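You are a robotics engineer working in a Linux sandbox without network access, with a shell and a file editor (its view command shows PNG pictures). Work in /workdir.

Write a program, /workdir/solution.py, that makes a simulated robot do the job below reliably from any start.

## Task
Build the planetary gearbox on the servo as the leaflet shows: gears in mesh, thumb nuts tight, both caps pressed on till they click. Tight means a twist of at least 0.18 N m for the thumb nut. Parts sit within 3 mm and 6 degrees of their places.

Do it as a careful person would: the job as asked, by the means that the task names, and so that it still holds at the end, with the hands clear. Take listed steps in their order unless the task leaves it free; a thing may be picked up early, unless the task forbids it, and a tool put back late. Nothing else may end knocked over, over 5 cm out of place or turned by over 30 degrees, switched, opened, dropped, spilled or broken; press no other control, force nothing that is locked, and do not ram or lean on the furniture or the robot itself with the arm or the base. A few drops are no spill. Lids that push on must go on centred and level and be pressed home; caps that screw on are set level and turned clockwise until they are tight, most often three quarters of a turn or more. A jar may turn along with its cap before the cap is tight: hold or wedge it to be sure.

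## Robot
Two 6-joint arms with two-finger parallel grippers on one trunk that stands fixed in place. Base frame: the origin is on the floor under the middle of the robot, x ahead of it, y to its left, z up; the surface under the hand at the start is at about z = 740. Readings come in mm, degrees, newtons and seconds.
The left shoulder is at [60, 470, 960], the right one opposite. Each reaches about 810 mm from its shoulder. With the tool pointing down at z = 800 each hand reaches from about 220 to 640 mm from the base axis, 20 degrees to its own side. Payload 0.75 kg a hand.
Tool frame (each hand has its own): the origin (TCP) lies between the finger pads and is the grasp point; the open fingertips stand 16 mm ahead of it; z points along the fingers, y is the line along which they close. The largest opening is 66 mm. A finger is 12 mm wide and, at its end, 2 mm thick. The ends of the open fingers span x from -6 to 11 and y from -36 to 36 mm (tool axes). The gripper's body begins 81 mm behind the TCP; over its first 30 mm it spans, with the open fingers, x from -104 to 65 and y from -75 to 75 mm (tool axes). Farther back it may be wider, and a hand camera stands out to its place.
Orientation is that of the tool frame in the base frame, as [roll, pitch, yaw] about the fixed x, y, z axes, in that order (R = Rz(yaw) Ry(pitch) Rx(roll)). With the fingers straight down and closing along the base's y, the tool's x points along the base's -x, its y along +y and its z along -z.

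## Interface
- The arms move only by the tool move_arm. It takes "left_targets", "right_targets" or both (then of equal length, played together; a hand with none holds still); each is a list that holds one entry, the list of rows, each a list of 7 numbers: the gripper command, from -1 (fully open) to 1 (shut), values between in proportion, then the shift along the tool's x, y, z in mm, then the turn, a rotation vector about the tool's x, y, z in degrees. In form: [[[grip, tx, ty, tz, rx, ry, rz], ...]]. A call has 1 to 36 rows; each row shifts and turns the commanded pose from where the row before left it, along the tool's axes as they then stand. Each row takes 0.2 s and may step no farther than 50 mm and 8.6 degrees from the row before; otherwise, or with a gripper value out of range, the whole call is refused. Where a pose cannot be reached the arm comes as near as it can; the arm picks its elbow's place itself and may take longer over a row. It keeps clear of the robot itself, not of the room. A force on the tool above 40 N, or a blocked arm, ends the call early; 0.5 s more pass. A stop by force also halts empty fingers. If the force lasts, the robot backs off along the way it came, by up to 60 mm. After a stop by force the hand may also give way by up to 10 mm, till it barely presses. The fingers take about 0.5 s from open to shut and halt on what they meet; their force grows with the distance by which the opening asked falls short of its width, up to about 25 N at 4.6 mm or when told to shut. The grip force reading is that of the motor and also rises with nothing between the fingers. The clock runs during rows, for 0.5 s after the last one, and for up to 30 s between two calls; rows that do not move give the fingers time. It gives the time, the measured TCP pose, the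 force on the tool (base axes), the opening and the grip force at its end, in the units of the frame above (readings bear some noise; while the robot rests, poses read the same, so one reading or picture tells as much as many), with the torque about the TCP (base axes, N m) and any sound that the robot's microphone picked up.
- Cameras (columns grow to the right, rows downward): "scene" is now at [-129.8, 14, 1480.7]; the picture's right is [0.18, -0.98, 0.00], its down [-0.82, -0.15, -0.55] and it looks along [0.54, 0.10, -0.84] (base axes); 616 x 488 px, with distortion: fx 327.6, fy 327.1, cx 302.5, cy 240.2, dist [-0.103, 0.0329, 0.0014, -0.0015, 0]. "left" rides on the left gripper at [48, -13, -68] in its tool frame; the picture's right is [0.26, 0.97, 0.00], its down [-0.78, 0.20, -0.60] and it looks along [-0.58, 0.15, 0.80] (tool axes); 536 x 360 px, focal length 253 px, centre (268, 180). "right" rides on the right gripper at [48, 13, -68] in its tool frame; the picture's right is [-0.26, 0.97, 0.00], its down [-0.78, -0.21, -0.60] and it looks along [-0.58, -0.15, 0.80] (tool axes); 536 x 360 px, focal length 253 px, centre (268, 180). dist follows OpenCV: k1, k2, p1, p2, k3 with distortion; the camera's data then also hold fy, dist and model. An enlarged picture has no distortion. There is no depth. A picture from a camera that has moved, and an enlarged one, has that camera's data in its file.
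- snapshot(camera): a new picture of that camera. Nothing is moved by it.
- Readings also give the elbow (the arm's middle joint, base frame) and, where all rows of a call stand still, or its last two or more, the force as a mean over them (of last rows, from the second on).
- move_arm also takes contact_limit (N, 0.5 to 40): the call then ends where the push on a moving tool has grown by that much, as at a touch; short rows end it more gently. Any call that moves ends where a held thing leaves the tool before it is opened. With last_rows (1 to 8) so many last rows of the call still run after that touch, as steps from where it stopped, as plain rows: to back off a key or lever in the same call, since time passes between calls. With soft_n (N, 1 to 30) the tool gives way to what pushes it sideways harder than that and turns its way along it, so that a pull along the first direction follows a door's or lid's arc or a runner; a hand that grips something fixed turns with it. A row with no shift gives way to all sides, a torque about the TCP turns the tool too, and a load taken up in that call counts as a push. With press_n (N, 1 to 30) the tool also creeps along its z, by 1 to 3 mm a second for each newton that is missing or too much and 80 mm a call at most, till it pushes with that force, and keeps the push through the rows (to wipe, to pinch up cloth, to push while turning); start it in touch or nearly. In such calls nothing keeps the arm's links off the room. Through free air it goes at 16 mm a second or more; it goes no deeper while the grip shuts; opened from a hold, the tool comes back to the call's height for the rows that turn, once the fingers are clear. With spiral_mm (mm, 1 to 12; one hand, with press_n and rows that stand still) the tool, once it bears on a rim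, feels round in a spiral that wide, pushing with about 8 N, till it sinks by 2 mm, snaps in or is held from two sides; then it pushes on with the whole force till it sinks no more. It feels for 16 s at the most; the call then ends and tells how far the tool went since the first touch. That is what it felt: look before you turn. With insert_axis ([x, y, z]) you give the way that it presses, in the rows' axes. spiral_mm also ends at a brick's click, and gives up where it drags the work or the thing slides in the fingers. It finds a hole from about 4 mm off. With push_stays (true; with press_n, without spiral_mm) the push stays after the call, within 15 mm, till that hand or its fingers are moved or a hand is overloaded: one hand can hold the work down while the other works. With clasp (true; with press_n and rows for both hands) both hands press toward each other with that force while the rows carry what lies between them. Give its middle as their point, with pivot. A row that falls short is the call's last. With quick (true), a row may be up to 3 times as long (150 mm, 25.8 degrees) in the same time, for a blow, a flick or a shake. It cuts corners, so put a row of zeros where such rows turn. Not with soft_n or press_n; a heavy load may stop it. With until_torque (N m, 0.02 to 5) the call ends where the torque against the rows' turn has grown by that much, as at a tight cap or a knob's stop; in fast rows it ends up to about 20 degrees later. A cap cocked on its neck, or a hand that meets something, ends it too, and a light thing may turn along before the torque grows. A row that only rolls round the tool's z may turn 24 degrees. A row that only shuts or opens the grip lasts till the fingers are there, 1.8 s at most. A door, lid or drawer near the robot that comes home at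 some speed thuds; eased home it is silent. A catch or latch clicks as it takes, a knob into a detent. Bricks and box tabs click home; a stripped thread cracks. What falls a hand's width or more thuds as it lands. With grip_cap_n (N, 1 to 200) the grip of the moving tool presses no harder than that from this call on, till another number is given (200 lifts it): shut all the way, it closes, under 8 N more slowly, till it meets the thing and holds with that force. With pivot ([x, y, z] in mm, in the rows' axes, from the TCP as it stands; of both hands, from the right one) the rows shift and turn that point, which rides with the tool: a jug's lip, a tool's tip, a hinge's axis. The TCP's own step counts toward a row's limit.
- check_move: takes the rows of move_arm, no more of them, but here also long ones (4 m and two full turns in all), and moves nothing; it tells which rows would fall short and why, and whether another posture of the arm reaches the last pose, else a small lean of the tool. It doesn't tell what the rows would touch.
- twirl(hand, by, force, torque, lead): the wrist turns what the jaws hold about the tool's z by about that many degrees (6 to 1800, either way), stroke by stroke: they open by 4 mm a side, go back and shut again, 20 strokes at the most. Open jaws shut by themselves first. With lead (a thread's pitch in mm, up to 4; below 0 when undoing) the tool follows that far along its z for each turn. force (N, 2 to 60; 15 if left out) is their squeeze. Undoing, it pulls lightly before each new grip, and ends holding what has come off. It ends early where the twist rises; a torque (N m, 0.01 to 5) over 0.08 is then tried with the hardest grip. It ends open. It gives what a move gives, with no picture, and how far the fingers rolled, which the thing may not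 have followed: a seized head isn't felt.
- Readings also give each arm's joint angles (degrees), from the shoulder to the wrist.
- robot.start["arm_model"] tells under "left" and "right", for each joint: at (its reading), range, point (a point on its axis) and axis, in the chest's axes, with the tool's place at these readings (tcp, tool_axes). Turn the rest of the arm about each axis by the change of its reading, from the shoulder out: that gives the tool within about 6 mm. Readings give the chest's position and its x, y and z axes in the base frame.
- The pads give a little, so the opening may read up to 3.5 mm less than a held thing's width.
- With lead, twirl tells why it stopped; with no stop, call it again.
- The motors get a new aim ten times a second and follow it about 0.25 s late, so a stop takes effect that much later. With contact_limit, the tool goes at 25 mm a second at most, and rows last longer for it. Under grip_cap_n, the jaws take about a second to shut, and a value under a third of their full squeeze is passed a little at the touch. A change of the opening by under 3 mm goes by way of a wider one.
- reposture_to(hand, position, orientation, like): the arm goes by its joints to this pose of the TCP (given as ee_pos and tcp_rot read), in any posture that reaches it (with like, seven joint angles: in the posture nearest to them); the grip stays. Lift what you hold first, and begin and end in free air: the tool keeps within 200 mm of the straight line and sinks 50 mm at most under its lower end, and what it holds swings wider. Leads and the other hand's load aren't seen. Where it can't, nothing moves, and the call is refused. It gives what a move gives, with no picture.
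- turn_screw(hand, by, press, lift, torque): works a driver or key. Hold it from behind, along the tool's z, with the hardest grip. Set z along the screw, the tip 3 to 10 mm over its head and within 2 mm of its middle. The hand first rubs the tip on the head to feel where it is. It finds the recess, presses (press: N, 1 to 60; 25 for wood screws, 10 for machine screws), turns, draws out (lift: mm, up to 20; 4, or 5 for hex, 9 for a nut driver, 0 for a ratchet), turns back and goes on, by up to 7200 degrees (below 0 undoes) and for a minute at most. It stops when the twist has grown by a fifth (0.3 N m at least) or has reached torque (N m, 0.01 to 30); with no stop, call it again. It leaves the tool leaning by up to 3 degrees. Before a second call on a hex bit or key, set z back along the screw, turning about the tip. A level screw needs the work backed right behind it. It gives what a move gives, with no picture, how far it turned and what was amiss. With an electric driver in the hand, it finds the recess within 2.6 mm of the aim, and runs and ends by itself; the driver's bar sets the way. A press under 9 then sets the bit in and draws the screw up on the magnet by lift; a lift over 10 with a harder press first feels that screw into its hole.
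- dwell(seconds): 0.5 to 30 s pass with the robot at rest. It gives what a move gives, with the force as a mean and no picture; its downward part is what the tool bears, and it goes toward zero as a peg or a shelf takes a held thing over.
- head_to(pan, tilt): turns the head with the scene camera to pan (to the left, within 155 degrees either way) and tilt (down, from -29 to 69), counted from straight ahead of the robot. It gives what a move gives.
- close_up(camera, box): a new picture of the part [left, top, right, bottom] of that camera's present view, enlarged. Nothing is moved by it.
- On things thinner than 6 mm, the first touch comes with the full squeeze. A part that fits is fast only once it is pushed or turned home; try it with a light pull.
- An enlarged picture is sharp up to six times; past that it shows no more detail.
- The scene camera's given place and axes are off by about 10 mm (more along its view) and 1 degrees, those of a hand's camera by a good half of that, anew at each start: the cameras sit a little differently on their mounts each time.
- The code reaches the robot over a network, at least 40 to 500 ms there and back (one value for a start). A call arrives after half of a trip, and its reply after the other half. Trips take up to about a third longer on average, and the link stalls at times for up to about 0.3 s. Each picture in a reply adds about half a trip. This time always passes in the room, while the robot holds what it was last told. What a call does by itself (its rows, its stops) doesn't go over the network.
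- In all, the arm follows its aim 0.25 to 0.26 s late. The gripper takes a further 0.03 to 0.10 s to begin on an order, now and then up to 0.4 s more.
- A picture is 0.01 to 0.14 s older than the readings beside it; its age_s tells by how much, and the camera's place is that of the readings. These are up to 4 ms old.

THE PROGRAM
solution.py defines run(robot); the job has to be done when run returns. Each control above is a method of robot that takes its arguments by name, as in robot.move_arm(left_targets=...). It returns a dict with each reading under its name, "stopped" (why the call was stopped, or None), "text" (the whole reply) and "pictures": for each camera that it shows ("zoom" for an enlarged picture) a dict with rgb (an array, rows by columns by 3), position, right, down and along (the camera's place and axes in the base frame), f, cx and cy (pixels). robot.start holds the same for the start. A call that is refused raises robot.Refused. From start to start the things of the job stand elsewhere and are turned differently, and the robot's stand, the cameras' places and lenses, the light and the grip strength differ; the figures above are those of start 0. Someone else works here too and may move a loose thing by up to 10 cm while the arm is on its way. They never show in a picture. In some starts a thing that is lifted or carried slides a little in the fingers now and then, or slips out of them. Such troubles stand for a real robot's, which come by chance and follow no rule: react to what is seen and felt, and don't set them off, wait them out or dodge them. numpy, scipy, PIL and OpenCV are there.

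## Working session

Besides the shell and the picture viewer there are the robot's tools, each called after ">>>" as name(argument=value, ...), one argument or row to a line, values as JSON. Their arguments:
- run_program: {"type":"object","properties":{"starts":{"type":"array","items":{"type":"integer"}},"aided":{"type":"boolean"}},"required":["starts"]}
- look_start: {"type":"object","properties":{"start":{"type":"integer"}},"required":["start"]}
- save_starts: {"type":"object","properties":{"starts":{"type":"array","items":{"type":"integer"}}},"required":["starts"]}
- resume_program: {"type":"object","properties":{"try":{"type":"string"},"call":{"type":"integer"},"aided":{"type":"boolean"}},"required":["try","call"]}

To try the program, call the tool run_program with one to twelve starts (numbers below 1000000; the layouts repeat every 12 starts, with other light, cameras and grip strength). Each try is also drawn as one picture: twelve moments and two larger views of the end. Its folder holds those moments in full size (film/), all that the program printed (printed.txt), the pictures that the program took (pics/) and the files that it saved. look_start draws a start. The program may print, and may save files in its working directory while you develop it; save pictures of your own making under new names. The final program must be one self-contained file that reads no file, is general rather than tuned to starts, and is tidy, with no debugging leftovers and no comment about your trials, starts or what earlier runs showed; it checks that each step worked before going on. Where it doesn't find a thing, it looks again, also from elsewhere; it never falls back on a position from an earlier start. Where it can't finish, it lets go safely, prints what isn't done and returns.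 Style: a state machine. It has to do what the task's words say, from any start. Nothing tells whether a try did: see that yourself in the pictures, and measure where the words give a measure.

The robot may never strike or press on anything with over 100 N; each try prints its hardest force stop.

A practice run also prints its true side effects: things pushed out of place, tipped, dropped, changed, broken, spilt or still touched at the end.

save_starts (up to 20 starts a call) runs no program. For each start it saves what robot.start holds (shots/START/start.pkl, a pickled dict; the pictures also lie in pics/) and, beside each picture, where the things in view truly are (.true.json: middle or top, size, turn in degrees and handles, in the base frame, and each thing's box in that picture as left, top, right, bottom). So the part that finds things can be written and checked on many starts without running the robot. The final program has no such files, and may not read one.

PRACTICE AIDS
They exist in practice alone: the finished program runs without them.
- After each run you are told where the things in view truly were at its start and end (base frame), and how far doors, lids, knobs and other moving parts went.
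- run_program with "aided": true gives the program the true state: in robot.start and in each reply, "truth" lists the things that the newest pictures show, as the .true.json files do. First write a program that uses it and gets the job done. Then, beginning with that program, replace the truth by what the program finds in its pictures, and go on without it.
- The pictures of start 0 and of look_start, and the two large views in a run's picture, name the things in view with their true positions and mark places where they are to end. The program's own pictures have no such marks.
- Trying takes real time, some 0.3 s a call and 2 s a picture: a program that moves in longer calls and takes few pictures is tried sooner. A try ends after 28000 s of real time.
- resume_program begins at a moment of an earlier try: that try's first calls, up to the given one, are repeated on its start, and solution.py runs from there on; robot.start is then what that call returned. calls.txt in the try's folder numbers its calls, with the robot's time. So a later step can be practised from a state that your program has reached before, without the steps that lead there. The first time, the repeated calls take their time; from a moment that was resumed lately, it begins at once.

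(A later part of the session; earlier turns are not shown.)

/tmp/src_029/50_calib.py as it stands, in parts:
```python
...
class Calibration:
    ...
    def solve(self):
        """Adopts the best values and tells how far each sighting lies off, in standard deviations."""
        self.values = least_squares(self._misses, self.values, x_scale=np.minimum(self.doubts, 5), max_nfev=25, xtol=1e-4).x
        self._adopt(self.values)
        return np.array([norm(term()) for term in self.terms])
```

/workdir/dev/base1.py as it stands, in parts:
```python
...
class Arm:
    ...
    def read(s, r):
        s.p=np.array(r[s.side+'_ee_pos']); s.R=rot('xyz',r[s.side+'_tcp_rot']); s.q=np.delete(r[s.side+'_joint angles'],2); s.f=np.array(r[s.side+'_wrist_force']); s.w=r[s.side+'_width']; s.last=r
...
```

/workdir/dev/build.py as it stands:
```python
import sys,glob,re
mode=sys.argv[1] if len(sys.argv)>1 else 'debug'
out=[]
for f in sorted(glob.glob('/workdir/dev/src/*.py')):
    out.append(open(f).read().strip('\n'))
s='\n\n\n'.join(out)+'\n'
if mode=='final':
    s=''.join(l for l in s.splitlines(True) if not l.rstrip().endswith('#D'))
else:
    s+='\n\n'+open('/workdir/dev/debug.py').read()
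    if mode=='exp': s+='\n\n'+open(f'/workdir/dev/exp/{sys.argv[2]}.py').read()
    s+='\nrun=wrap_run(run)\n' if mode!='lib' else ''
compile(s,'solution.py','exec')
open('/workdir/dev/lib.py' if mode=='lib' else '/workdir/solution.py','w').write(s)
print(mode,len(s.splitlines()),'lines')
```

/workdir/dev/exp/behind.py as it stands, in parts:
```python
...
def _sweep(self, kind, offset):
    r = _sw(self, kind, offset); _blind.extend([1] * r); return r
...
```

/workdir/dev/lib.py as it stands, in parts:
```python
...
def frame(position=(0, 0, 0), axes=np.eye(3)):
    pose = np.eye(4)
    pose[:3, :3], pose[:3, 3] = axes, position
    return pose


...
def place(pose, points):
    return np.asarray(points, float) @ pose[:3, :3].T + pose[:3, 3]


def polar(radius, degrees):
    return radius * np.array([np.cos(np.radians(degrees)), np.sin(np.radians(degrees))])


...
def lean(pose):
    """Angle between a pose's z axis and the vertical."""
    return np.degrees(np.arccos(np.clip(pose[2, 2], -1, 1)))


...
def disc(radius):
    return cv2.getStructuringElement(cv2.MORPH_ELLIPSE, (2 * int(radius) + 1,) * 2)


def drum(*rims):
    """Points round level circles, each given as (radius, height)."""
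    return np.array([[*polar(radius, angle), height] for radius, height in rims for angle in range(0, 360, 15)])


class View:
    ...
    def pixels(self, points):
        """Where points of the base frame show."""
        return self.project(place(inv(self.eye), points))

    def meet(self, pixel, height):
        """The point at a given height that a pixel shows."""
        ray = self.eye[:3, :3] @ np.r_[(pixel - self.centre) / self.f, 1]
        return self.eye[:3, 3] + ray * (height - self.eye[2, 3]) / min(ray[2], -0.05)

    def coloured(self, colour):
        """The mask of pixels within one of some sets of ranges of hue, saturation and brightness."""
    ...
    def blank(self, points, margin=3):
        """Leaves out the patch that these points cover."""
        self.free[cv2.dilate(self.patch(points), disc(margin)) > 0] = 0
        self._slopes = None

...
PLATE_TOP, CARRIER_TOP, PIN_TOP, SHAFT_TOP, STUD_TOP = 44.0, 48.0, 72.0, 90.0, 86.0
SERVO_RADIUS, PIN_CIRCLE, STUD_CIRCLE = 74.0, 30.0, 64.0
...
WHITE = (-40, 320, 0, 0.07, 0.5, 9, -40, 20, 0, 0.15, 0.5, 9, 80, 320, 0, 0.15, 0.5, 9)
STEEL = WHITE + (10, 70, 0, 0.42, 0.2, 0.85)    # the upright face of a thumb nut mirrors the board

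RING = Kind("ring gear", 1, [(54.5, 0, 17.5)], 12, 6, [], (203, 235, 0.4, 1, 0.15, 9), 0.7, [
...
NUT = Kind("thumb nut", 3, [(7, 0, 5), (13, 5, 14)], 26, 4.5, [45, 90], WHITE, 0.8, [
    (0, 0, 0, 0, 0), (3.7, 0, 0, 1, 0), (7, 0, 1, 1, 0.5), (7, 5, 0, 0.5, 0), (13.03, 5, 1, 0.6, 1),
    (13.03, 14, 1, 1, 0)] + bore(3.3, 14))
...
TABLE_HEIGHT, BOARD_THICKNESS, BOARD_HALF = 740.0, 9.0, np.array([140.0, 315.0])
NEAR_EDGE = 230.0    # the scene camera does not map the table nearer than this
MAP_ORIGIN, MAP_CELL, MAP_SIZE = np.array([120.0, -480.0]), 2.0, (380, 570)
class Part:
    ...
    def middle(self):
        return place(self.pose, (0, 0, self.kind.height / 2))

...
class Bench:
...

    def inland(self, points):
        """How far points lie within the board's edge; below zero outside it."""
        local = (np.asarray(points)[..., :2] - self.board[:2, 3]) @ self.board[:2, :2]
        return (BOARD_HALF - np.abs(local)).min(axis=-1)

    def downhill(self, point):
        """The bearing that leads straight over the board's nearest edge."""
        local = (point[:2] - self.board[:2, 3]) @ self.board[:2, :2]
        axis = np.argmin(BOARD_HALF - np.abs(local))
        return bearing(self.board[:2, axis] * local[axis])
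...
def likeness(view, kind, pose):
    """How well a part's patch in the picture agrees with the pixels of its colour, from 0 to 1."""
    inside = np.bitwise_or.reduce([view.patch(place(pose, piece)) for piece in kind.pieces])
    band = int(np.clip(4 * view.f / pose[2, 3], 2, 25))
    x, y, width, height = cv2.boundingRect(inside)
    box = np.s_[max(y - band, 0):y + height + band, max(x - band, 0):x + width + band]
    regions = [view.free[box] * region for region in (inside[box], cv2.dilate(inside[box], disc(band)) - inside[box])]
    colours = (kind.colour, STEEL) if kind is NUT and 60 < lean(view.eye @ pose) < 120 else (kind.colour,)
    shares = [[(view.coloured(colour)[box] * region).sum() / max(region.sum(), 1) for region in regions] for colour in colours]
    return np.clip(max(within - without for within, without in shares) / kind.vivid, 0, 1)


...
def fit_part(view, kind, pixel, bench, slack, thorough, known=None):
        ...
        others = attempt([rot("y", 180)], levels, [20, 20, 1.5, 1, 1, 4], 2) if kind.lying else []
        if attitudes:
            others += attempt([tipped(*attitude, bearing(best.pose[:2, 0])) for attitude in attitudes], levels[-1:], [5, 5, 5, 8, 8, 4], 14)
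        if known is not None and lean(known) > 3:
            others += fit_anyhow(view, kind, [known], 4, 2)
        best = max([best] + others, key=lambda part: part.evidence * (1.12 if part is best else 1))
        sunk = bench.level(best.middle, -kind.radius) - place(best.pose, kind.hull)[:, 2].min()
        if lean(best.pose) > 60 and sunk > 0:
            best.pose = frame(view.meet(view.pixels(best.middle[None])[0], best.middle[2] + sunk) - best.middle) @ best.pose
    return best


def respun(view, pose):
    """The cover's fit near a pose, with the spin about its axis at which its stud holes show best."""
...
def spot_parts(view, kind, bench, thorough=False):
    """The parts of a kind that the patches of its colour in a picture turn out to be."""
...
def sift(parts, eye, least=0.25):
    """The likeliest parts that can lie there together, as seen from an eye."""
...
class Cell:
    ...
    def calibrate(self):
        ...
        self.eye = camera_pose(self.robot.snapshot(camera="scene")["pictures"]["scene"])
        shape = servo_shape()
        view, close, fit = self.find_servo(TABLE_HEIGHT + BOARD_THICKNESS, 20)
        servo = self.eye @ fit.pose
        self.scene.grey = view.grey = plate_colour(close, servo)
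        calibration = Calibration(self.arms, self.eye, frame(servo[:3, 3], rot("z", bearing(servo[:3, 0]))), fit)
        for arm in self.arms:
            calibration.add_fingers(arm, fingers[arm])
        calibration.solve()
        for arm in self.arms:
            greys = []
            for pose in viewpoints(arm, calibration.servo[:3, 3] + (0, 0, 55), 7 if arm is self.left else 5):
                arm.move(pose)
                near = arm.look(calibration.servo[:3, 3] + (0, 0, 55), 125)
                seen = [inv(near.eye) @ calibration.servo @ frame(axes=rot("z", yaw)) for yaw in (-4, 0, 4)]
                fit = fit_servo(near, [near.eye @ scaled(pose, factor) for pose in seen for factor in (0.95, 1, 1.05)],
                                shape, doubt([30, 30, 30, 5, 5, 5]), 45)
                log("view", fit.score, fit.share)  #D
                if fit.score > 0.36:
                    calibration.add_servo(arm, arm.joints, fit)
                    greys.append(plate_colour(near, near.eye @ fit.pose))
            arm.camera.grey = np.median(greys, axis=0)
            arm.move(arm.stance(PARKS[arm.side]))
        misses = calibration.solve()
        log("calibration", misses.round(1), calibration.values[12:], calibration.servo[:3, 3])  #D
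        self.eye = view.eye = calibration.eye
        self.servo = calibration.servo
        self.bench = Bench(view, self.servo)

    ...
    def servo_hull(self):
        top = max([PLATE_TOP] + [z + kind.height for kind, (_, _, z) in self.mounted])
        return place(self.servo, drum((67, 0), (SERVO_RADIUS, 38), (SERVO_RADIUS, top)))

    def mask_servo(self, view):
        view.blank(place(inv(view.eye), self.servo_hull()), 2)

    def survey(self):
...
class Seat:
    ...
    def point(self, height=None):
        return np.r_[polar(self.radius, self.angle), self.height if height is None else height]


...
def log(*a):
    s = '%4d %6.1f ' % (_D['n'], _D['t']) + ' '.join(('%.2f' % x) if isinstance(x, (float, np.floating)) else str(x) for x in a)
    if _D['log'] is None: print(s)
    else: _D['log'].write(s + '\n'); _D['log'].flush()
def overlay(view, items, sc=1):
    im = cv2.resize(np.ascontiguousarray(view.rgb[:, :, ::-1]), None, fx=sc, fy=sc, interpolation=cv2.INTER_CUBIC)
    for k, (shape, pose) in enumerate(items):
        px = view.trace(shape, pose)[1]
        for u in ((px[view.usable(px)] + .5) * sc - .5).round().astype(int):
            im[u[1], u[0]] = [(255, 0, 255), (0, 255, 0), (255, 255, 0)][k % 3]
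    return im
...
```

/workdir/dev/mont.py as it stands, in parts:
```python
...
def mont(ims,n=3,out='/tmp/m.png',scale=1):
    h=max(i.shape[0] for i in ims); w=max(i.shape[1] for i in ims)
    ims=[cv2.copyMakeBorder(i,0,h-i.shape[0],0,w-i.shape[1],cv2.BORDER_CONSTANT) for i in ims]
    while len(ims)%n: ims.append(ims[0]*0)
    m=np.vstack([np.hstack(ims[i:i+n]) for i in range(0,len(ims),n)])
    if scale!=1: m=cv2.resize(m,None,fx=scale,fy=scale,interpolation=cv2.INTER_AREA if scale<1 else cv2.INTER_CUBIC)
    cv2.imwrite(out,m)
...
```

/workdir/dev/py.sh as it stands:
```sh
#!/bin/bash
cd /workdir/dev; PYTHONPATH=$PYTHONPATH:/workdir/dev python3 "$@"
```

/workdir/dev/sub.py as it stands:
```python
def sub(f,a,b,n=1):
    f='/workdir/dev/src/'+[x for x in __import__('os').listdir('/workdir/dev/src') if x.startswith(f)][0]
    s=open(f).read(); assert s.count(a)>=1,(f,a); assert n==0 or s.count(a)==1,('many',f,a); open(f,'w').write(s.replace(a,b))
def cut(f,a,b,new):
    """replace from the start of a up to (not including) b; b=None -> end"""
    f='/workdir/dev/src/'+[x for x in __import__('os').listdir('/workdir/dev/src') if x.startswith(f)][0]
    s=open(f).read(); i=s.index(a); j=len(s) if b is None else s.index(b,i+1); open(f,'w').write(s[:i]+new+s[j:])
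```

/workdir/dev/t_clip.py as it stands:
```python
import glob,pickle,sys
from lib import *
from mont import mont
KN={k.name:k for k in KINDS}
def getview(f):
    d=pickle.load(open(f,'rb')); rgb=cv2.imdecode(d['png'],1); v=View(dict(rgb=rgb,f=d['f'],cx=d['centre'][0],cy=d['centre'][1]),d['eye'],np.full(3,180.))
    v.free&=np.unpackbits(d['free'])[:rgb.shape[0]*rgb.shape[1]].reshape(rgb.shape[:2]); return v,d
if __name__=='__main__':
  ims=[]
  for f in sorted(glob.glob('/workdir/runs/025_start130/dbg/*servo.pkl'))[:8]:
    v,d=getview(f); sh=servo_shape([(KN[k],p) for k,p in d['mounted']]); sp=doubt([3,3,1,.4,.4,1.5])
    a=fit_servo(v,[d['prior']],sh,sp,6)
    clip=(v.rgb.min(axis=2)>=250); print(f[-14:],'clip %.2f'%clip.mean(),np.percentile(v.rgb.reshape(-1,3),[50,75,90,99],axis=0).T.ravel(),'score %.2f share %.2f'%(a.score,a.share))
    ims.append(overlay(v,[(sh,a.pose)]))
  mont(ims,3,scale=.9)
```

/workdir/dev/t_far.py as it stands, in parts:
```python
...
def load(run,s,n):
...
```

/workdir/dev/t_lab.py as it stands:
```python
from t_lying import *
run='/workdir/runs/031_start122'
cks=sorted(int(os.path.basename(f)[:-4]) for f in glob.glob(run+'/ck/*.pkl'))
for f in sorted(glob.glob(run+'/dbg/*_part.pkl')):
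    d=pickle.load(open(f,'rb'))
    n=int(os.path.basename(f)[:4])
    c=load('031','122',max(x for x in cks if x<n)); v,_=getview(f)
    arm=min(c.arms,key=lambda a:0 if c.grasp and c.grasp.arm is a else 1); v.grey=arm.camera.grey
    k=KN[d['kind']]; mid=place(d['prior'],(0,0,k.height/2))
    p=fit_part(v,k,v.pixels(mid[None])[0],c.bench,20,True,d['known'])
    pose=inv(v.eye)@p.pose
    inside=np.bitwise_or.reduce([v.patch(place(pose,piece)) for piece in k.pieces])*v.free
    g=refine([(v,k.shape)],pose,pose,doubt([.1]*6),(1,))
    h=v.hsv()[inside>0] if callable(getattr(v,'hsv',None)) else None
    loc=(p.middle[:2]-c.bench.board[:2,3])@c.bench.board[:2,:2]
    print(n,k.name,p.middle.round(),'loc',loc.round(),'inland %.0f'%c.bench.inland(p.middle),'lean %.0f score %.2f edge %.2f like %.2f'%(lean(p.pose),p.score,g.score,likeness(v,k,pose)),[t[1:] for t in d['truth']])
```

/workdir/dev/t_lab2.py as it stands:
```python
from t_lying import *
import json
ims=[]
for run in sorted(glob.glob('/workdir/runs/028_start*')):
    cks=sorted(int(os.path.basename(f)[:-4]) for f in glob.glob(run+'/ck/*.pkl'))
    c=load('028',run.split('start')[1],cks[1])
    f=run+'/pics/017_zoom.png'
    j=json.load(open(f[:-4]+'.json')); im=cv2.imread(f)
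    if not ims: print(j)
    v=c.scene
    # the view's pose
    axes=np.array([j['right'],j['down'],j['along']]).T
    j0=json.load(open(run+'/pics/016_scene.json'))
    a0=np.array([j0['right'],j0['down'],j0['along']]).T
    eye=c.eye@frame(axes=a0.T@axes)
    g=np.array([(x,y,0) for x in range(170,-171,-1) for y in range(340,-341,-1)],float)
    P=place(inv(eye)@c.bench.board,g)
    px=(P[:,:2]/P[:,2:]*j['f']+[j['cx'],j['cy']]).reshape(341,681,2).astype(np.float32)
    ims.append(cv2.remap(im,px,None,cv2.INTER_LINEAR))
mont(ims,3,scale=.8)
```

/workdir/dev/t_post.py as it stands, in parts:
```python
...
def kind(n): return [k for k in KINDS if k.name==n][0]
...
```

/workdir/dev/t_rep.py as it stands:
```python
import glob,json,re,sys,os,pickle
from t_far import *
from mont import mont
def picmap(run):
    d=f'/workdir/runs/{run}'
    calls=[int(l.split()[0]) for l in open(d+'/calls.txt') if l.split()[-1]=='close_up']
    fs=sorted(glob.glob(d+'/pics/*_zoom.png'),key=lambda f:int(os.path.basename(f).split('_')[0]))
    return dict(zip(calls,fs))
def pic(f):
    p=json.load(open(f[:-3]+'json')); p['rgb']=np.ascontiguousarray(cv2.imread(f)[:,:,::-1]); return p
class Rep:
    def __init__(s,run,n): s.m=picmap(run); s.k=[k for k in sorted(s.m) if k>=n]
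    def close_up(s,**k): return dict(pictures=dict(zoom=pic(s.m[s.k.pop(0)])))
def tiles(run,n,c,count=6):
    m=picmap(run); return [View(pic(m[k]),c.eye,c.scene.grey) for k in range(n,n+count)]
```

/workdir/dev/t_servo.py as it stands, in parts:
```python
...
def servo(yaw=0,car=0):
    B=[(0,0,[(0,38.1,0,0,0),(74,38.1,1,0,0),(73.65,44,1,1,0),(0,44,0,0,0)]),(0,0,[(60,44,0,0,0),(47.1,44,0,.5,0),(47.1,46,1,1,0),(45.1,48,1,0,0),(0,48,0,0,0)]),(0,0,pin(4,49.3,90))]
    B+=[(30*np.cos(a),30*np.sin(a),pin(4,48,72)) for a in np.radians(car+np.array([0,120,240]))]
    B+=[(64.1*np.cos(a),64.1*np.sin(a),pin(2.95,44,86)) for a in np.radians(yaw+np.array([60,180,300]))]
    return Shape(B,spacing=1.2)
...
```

```bash
cd /workdir/dev; python3 - <<'E'
s=open('t_lab2.py').read()
s=s.replace("f=run+'/pics/017_zoom.png'","sc=sorted(glob.glob(run+'/pics/*_scene.json'))[1]; f=[x for x in sorted(glob.glob(run+'/pics/*_zoom.png')) if x>sc][0]")
s=s.replace("open(run+'/pics/016_scene.json')","open(sc)")
open('t_lab2.py','w').write(s)
E
./py.sh t_lab2.py
```

```text
{'position': [-121.5, 15.1, 1490.7], 'right': [0.174, -0.9847, 0.0], 'down': [-0.7534, -0.1332, -0.6439], 'along': [0.6341, 0.1121, -0.7651], 'f': 556.3, 'cx': 293.5, 'cy': 236.2, 'age_s': 0.091}
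```

View /tmp/m.png

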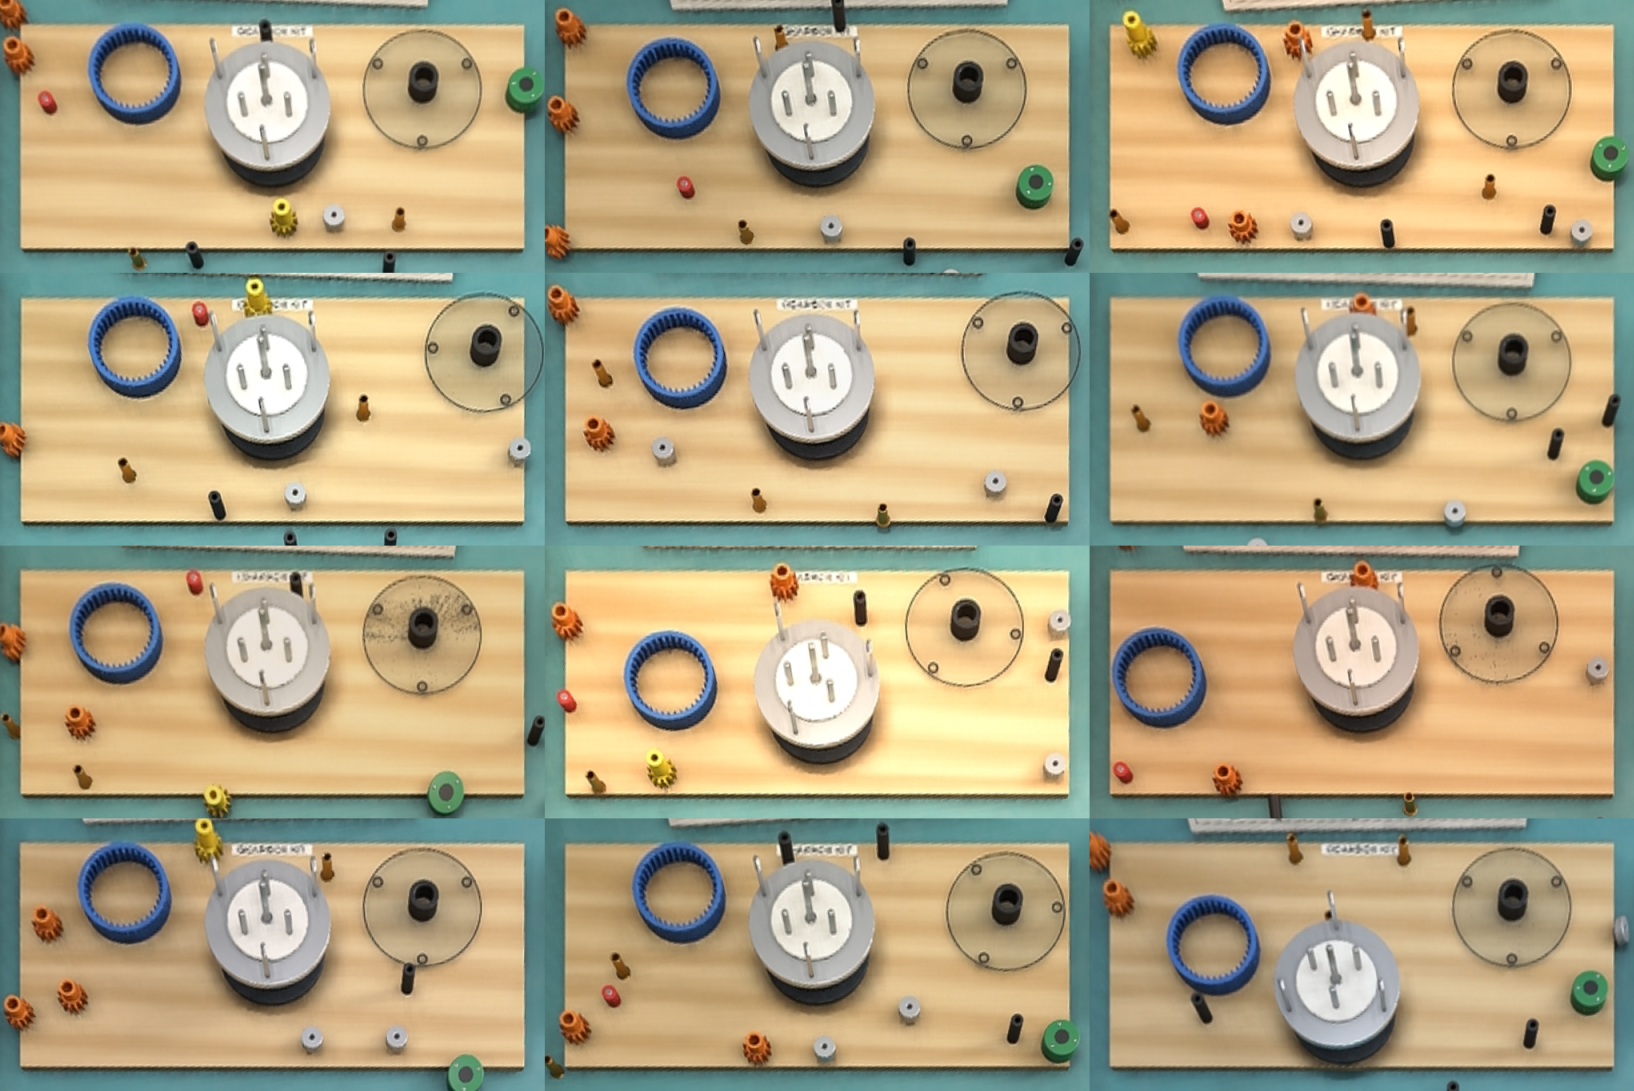

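```bash
cd /workdir/dev; cat >> t_lab.py <<'E'
    if n==128:
        v.coloured(WHITE); hs=v._hsv
        band=cv2.dilate(inside,disc(20))-cv2.dilate(inside,disc(2))
        for nm,m in(('in',inside),('out',band)):
            print(nm,np.percentile(hs[m>0],[5,25,50,75,95],axis=0).round(2).T)
        break
E
./py.sh t_lab.py
```

```text
84 thumb nut [296. 111. 746.] loc [-241.   -6.] inland -101 lean 1 score 0.65 edge 0.64 like 1.00 [([298.0, 115.0, 747.0], 0, -138.0), ([388.0, -243.0, 747.0], 0, -36.0)]
113 thumb nut [584. 188. 755.] loc [46. 74.] inland 94 lean 179 score 0.53 edge 0.65 like 0.67 [([586.0, 197.0, 756.0], 180, -173.0), ([388.0, -243.0, 747.0], 0, -36.0)]
128 thumb nut [306. 170. 754.] loc [-232.   53.] inland -92 lean 94 score 0.38 edge 0.70 like 0.29 [([307.0, 173.0, 753.0], 90, -1.0), ([388.0, -243.0, 747.0], 0, -36.0)]
in [[125.68 183.24 184.96 186.01 187.72]
 [  0.01   0.14   0.17   0.18   0.19]
 [  0.52   0.83   0.84   0.85   1.02]]
out [[178.62 179.97 180.71 181.51 182.39]
 [  0.31   0.34   0.35   0.36   0.38]
 [  0.37   0.71   0.89   0.93   0.94]]
```

```bash
cd /workdir/dev; cat > /tmp/e.py <<'E'
from sub import *
sub('30','''STEEL = WHITE + (10, 70, 0, 0.42, 0.2, 0.85)    # the upright face of a thumb nut mirrors the board
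''','''# the face of a thumb nut on its rim mirrors the board or the table
STEEL = WHITE, WHITE + (10, 70, 0, 0.42, 0.2, 0.85), WHITE + (160, 205, 0, 0.26, 0.3, 9)
''')
sub('60','colours = (kind.colour, STEEL) if kind is NUT and 60 < lean(view.eye @ pose) < 120 else (kind.colour,)','colours = STEEL if kind is NUT and 60 < lean(view.eye @ pose) < 120 else [kind.colour]')
sub('60','''NEAR_EDGE = 230.0''','''LABEL_MIDDLE, LABEL_HALF = np.array([132.0, 0.0]), np.array([6.0, 50.0])    # the white label on the board
NEAR_EDGE = 230.0''')
sub('60','''    def inland(self, points):
        """How far points lie within the board's edge; below zero outside it."""
        local = (np.asarray(points)[..., :2] - self.board[:2, 3]) @ self.board[:2, :2]
        return (BOARD_HALF - np.abs(local)).min(axis=-1)

    def downhill(self, point):
        """The bearing that leads straight over the board's nearest edge."""
        local = (point[:2] - self.board[:2, 3]) @ self.board[:2, :2]
''','''    def _local(self, points):
        return (np.asarray(points)[..., :2] - self.board[:2, 3]) @ self.board[:2, :2]

    def inland(self, points):
        """How far points lie within the board's edge; below zero outside it."""
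        return (BOARD_HALF - np.abs(self._local(points))).min(axis=-1)

    def near_label(self, point):
        return (np.abs(self._local(point) - LABEL_MIDDLE) < LABEL_HALF + 14).all()

    def downhill(self, point):
        """The bearing that leads straight over the board's nearest edge."""
        local = self._local(point)
''')
sub('60','''            best.pose = frame(view.meet(view.pixels(best.middle[None])[0], best.middle[2] + sunk) - best.middle) @ best.pose
    return best
''','''            best.pose = frame(view.meet(view.pixels(best.middle[None])[0], best.middle[2] + sunk) - best.middle) @ best.pose
        if kind is NUT and 20 < lean(best.pose) < 160 and bench.near_label(view.meet(view.pixels(best.middle[None])[0], bench.top)):
            best.score *= 0.55
    return best
''')
E
./py.sh /tmp/e.py; python3 build.py lib; sed -i 's/        break$/        pass/' t_lab.py; ./py.sh t_lab.py; cat > t_sw.py <<'E'
from t_lying import *
run='/workdir/runs/031_start122'
cks=sorted(int(os.path.basename(f)[:-4]) for f in glob.glob(run+'/ck/*.pkl'))
for f in sorted(glob.glob(run+'/dbg/*_sweep.pkl'))[:8]:
    d=pickle.load(open(f,'rb'))
    n=int(os.path.basename(f)[:4])
    c=load('031','122',max(x for x in cks if x<n)); v,_=getview(f)
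    v.grey=c.left.camera.grey
    k=KN[d['kind']]
    seen=sift(spot_parts(v,k,c.bench,True),v.eye[:3,3],0.2)
    print(n,k.name,[(p.middle.round().tolist(),round(lean(p.pose)),round(p.score,2)) for p in seen])
E
./py.sh t_sw.py
```

```text
lib 2348 lines
84 thumb nut [296. 111. 746.] loc [-241.   -6.] inland -101 lean 1 score 0.65 edge 0.64 like 1.00 [([298.0, 115.0, 747.0], 0, -138.0), ([388.0, -243.0, 747.0], 0, -36.0)]
113 thumb nut [584. 188. 755.] loc [46. 74.] inland 94 lean 179 score 0.53 edge 0.65 like 0.67 [([586.0, 197.0, 756.0], 180, -173.0), ([388.0, -243.0, 747.0], 0, -36.0)]
128 thumb nut [306. 170. 754.] loc [-232.   53.] inland -92 lean 94 score 0.70 edge 0.70 like 1.00 [([307.0, 173.0, 753.0], 90, -1.0), ([388.0, -243.0, 747.0], 0, -36.0)]
in [[125.68 183.24 184.96 186.01 187.72]
 [  0.01   0.14   0.17   0.18   0.19]
 [  0.52   0.83   0.84   0.85   1.02]]
out [[178.62 179.97 180.71 181.51 182.39]
 [  0.31   0.34   0.35   0.36   0.38]
 [  0.37   0.71   0.89   0.93   0.94]]
190 thumb nut [653. 106. 752.] loc [124. -14.] inland 16 lean 90 score 0.15 edge 0.09 like 0.17 [([307.0, 173.0, 753.0], 90, -1.0), ([388.0, -243.0, 747.0], 0, -36.0)]
221 thumb nut [653. 154. 755.] loc [124.  35.] inland 16 lean 47 score 0.27 edge 0.66 like 0.54 [([307.0, 173.0, 753.0], 90, -1.0), ([388.0, -243.0, 747.0], 0, -36.0)]
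320 thumb nut [722. 473. 752.] loc [188. 354.] inland -48 lean 90 score 0.23 edge 0.34 like 0.21 [([307.0, 173.0, 753.0], 90, -1.0), ([388.0, -243.0, 747.0], 0, -36.0)]
348 spacer sleeve [631.  86. 762.] loc [100. -34.] inland 40 lean 1 score 0.74 edge 0.86 like 0.73 [([474.0, -208.0, 755.0], 0, 129.0), ([633.0, 95.0, 764.0], 0, 75.0), ([320.0, -5.0, 755.0], 0, 150.0)]
366 thumb nut [646. 113. 755.] loc [114.  -7.] inland 26 lean 179 score 0.00 edge 0.19 like 0.00 [([307.0, 173.0, 753.0], 90, -1.0), ([388.0, -243.0, 747.0], 0, -36.0)]
415 thumb nut [669. 480. 746.] loc [134. 361.] inland -46 lean 180 score 0.00 edge 0.09 like 0.00 [([307.0, 173.0, 753.0], 90, -1.0), ([388.0, -243.0, 747.0], 0, -36.0)]
110 thumb nut [([584.0, 191.0, 755.0], 179, np.float64(0.72)), ([318.0, 209.0, 752.0], 89, np.float64(0.55)), ([337.0, 44.0, 753.0], 134, np.float64(0.54)), ([596.0, -79.0, 763.0], 82, np.float64(0.31))]
154 thumb nut [([327.0, 39.0, 751.0], 148, np.float64(0.63)), ([311.0, 178.0, 752.0], 90, np.float64(0.53)), ([669.0, 100.0, 753.0], 106, np.float64(0.34)), ([669.0, 116.0, 753.0], 106, np.float64(0.33)), ([712.0, -107.0, 752.0], 93, np.float64(0.32)), ([592.0, -86.0, 755.0], 1, np.float64(0.26)), ([669.0, 135.0, 752.0], 78, np.float64(0.25))]
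186 thumb nut [([304.0, 168.0, 752.0], 87, np.float64(0.67)), ([330.0, 40.0, 746.0], 0, np.float64(0.59)), ([659.0, 90.0, 757.0], 103, np.float64(0.35)), ([660.0, 121.0, 753.0], 107, np.float64(0.33)), ([306.0, 185.0, 752.0], 82, np.float64(0.3)), ([585.0, -80.0, 755.0], 1, np.float64(0.26)), ([698.0, -10.0, 751.0], 64, np.float64(0.23))]
215 thumb nut [([304.0, 168.0, 752.0], 86, np.float64(0.73)), ([330.0, 40.0, 746.0], 0, np.float64(0.63)), ([308.0, 208.0, 752.0], 90, np.float64(0.57)), ([700.0, -64.0, 756.0], 109, np.float64(0.32)), ([587.0, -78.0, 757.0], 49, np.float64(0.25)), ([660.0, 86.0, 753.0], 86, np.float64(0.23)), ([696.0, -118.0, 759.0], 105, np.float64(0.23))]
218 thumb nut [([381.0, -250.0, 747.0], 23, np.float64(0.65)), ([330.0, 40.0, 746.0], 0, np.float64(0.62)), ([573.0, -93.0, 762.0], 100, np.float64(0.51)), ([305.0, 164.0, 753.0], 102, np.float64(0.48)), ([318.0, 153.0, 752.0], 86, np.float64(0.36)), ([659.0, 157.0, 751.0], 61, np.float64(0.31)), ([659.0, 116.0, 751.0], 61, np.float64(0.28))]
248 thumb nut [([330.0, 40.0, 746.0], 0, np.float64(0.62)), ([311.0, 221.0, 752.0], 91, np.float64(0.54)), ([314.0, 166.0, 752.0], 88, np.float64(0.32)), ([588.0, -73.0, 761.0], 139, np.float64(0.26))]
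251 thumb nut [([307.0, 167.0, 752.0], 92, np.float64(0.63)), ([330.0, 40.0, 746.0], 0, np.float64(0.62)), ([385.0, -238.0, 753.0], 136, np.float64(0.59)), ([659.0, 157.0, 753.0], 112, np.float64(0.31)), ([659.0, 126.0, 753.0], 112, np.float64(0.31)), ([659.0, 102.0, 753.0], 109, np.float64(0.31)), ([710.0, -101.0, 752.0], 91, np.float64(0.24))]
295 thumb nut [([333.0, 231.0, 752.0], 90, np.float64(0.59)), ([337.0, 43.0, 753.0], 133, np.float64(0.54)), ([662.0, 84.0, 753.0], 101, np.float64(0.43)), ([313.0, 165.0, 753.0], 132, np.float64(0.29)), ([701.0, -114.0, 760.0], 69, np.float64(0.24))]
```

```bash
cd /workdir/dev; cat > t_sw.py <<'E'
from t_lying import *
run='/workdir/runs/031_start122'
cks=sorted(int(os.path.basename(f)[:-4]) for f in glob.glob(run+'/ck/*.pkl'))
ims=[]
for f in sorted(glob.glob(run+'/dbg/*_sweep.pkl'))[:9]:
    d=pickle.load(open(f,'rb'))
    n=int(os.path.basename(f)[:4])
    c=load('031','122',max(x for x in cks if x<n)); v,_=getview(f)
    v.grey=c.left.camera.grey
    c.mask_servo(v)
    k=KN[d['kind']]
    seen=sift(spot_parts(v,k,c.bench,True),v.eye[:3,3],0.4)
    print(n,k.name,[(p.middle.round().tolist(),round(lean(p.pose)),float(round(p.score,2))) for p in seen])
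    ims.append(overlay(v,[(k.shape,inv(v.eye)@p.pose) for p in seen]))
mont(ims,3,scale=1)
E
./py.sh t_sw.py
```

```text
110 thumb nut [([584.0, 191.0, 755.0], 179, 0.72), ([318.0, 209.0, 752.0], 89, 0.55), ([337.0, 44.0, 753.0], 134, 0.54)]
154 thumb nut [([327.0, 39.0, 751.0], 148, 0.63), ([311.0, 178.0, 752.0], 90, 0.53)]
186 thumb nut [([304.0, 168.0, 752.0], 87, 0.67), ([330.0, 40.0, 746.0], 0, 0.59)]
215 thumb nut [([304.0, 168.0, 752.0], 86, 0.73), ([330.0, 40.0, 746.0], 0, 0.63), ([308.0, 208.0, 752.0], 90, 0.57)]
218 thumb nut [([381.0, -250.0, 747.0], 23, 0.65), ([330.0, 40.0, 746.0], 0, 0.62), ([573.0, -93.0, 762.0], 100, 0.51), ([305.0, 164.0, 753.0], 102, 0.48)]
248 thumb nut [([330.0, 40.0, 746.0], 0, 0.62), ([311.0, 221.0, 752.0], 91, 0.54)]
251 thumb nut [([307.0, 167.0, 752.0], 92, 0.63), ([330.0, 40.0, 746.0], 0, 0.62), ([385.0, -238.0, 753.0], 136, 0.59)]
295 thumb nut [([333.0, 231.0, 752.0], 90, 0.59), ([337.0, 43.0, 753.0], 133, 0.54), ([662.0, 84.0, 753.0], 101, 0.43)]
298 thumb nut [([382.0, -249.0, 748.0], 24, 0.69), ([324.0, 34.0, 745.0], 25, 0.59), ([313.0, 169.0, 754.0], 84, 0.51)]
```

View /tmp/m.png

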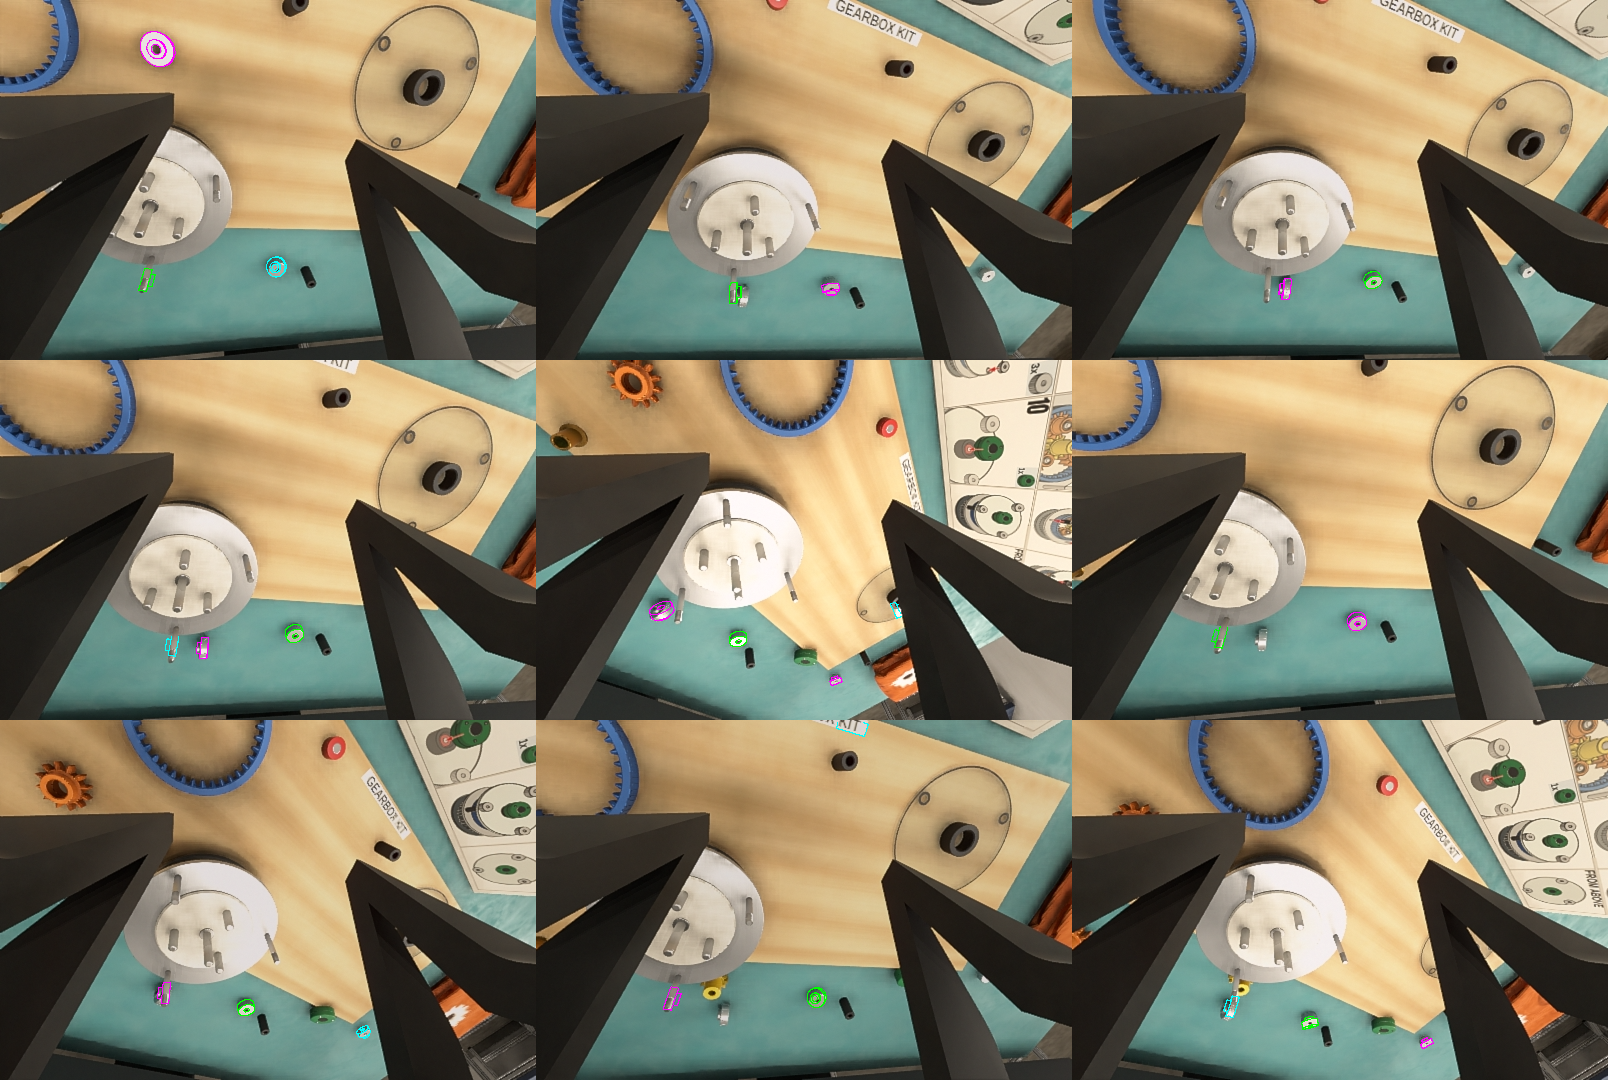

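```bash
cd /workdir/dev; cat > /tmp/e.py <<'E'
from sub import *
sub('80','''        view.blank(place(inv(view.eye), self.servo_hull()), 2)
''','''        studs = [drum((4, PLATE_TOP), (4, STUD_TOP)) + (*polar(STUD_CIRCLE, angle), 0) for angle in (60, 180, 300)]
        for piece in [self.servo_hull()] + [place(self.servo, stud) for stud in studs]:
            view.blank(place(inv(view.eye), piece), 2)
''')
sub('80','''        misses = calibration.solve()
        log("calibration", misses.round(1), calibration.values[12:], calibration.servo[:3, 3])  #D
''','''        calibration.solve()
        log("calibration", calibration.values[12:], calibration.servo[:3, 3])  #D
''')
E
./py.sh /tmp/e.py; python3 build.py lib; ./py.sh t_sw.py; cat src/50_calib.py | tail -40
```

```text
lib 2350 lines
110 thumb nut [([584.0, 191.0, 755.0], 179, 0.72), ([337.0, 44.0, 753.0], 134, 0.54)]
154 thumb nut [([304.0, 163.0, 752.0], 93, 0.69), ([327.0, 39.0, 751.0], 148, 0.63)]
186 thumb nut [([304.0, 168.0, 752.0], 87, 0.67), ([330.0, 40.0, 746.0], 0, 0.59)]
215 thumb nut [([304.0, 168.0, 752.0], 86, 0.73), ([330.0, 40.0, 746.0], 0, 0.63)]
218 thumb nut [([381.0, -250.0, 747.0], 23, 0.65), ([330.0, 40.0, 746.0], 0, 0.62), ([298.0, 163.0, 745.0], 51, 0.53), ([573.0, -93.0, 762.0], 100, 0.51)]
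248 thumb nut [([330.0, 40.0, 746.0], 0, 0.62)]
251 thumb nut [([330.0, 40.0, 746.0], 0, 0.62), ([385.0, -238.0, 753.0], 136, 0.59)]
295 thumb nut [([337.0, 43.0, 753.0], 133, 0.54), ([662.0, 84.0, 753.0], 101, 0.43)]
298 thumb nut [([382.0, -249.0, 748.0], 24, 0.69), ([324.0, 34.0, 745.0], 25, 0.59), ([307.0, 166.0, 753.0], 101, 0.53)]


class Calibration:
    """Joint offsets, the cameras' places and the servo's pose that agree best with all sightings of servo and fingers."""

    def __init__(self, arms, eye, servo, fit):
        self.arms, self.stated_eye, self.start = arms, eye, servo
        self.values = np.zeros(36)
        self.doubts = np.r_[100, 100, 100, 0.1, 0.1, 30, SCENE_DOUBT, np.tile(np.r_[OFFSET_DOUBT, MOUNT_DOUBT], 2)]
        self.terms = []
        self._add(fit, doubt([0.5, 0.5, 0.5, 0.1, 0.1, 0.1]), lambda: inv(self.eye) @ self.servo)
        self._adopt(self.values)

    def _add(self, fit, slack, expected):
        root = np.linalg.cholesky(inv(inv(fit.info + 1e-4 * np.eye(6)) + slack)).T
        self.terms.append(lambda: root @ gap(fit.pose, expected()))

    def add_fingers(self, arm, fit):
        self._add(fit, doubt([0.1, 0.1, 0.1, 0.1, 0.1, 0.1]), lambda: inv(arm.mount))

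    def add_servo(self, arm, joints, fit):
        slack = doubt([0.6, 0.6, 0.6, 0.2, 0.2, 0.2], inv(arm.mount @ fit.pose))
        self._add(fit, slack, lambda: inv(arm.forward(joints + arm.offsets) @ arm.mount) @ self.servo)

    def _adopt(self, values):
        self.servo = self.start @ nudge(values[:6])
        self.eye = self.stated_eye @ nudge(values[6:12])
        for arm, own in zip(self.arms, values[12:].reshape(2, 12)):
            arm.offsets, arm.mount = own[:6], arm.stated_mount @ nudge(own[6:])

    def _misses(self, values):
        self._adopt(values)
        misses = [term() for term in self.terms]
        return np.concatenate([miss / (1 + miss @ miss / 25) ** 0.35 for miss in misses] + [values / self.doubts])

    def solve(self):
        """Adopts the best values and tells how far each sighting lies off, in standard deviations."""
        self.values = least_squares(self._misses, self.values, x_scale=np.minimum(self.doubts, 5), max_nfev=25, xtol=1e-4).x
        self._adopt(self.values)
        return np.array([norm(term()) for term in self.terms])
```

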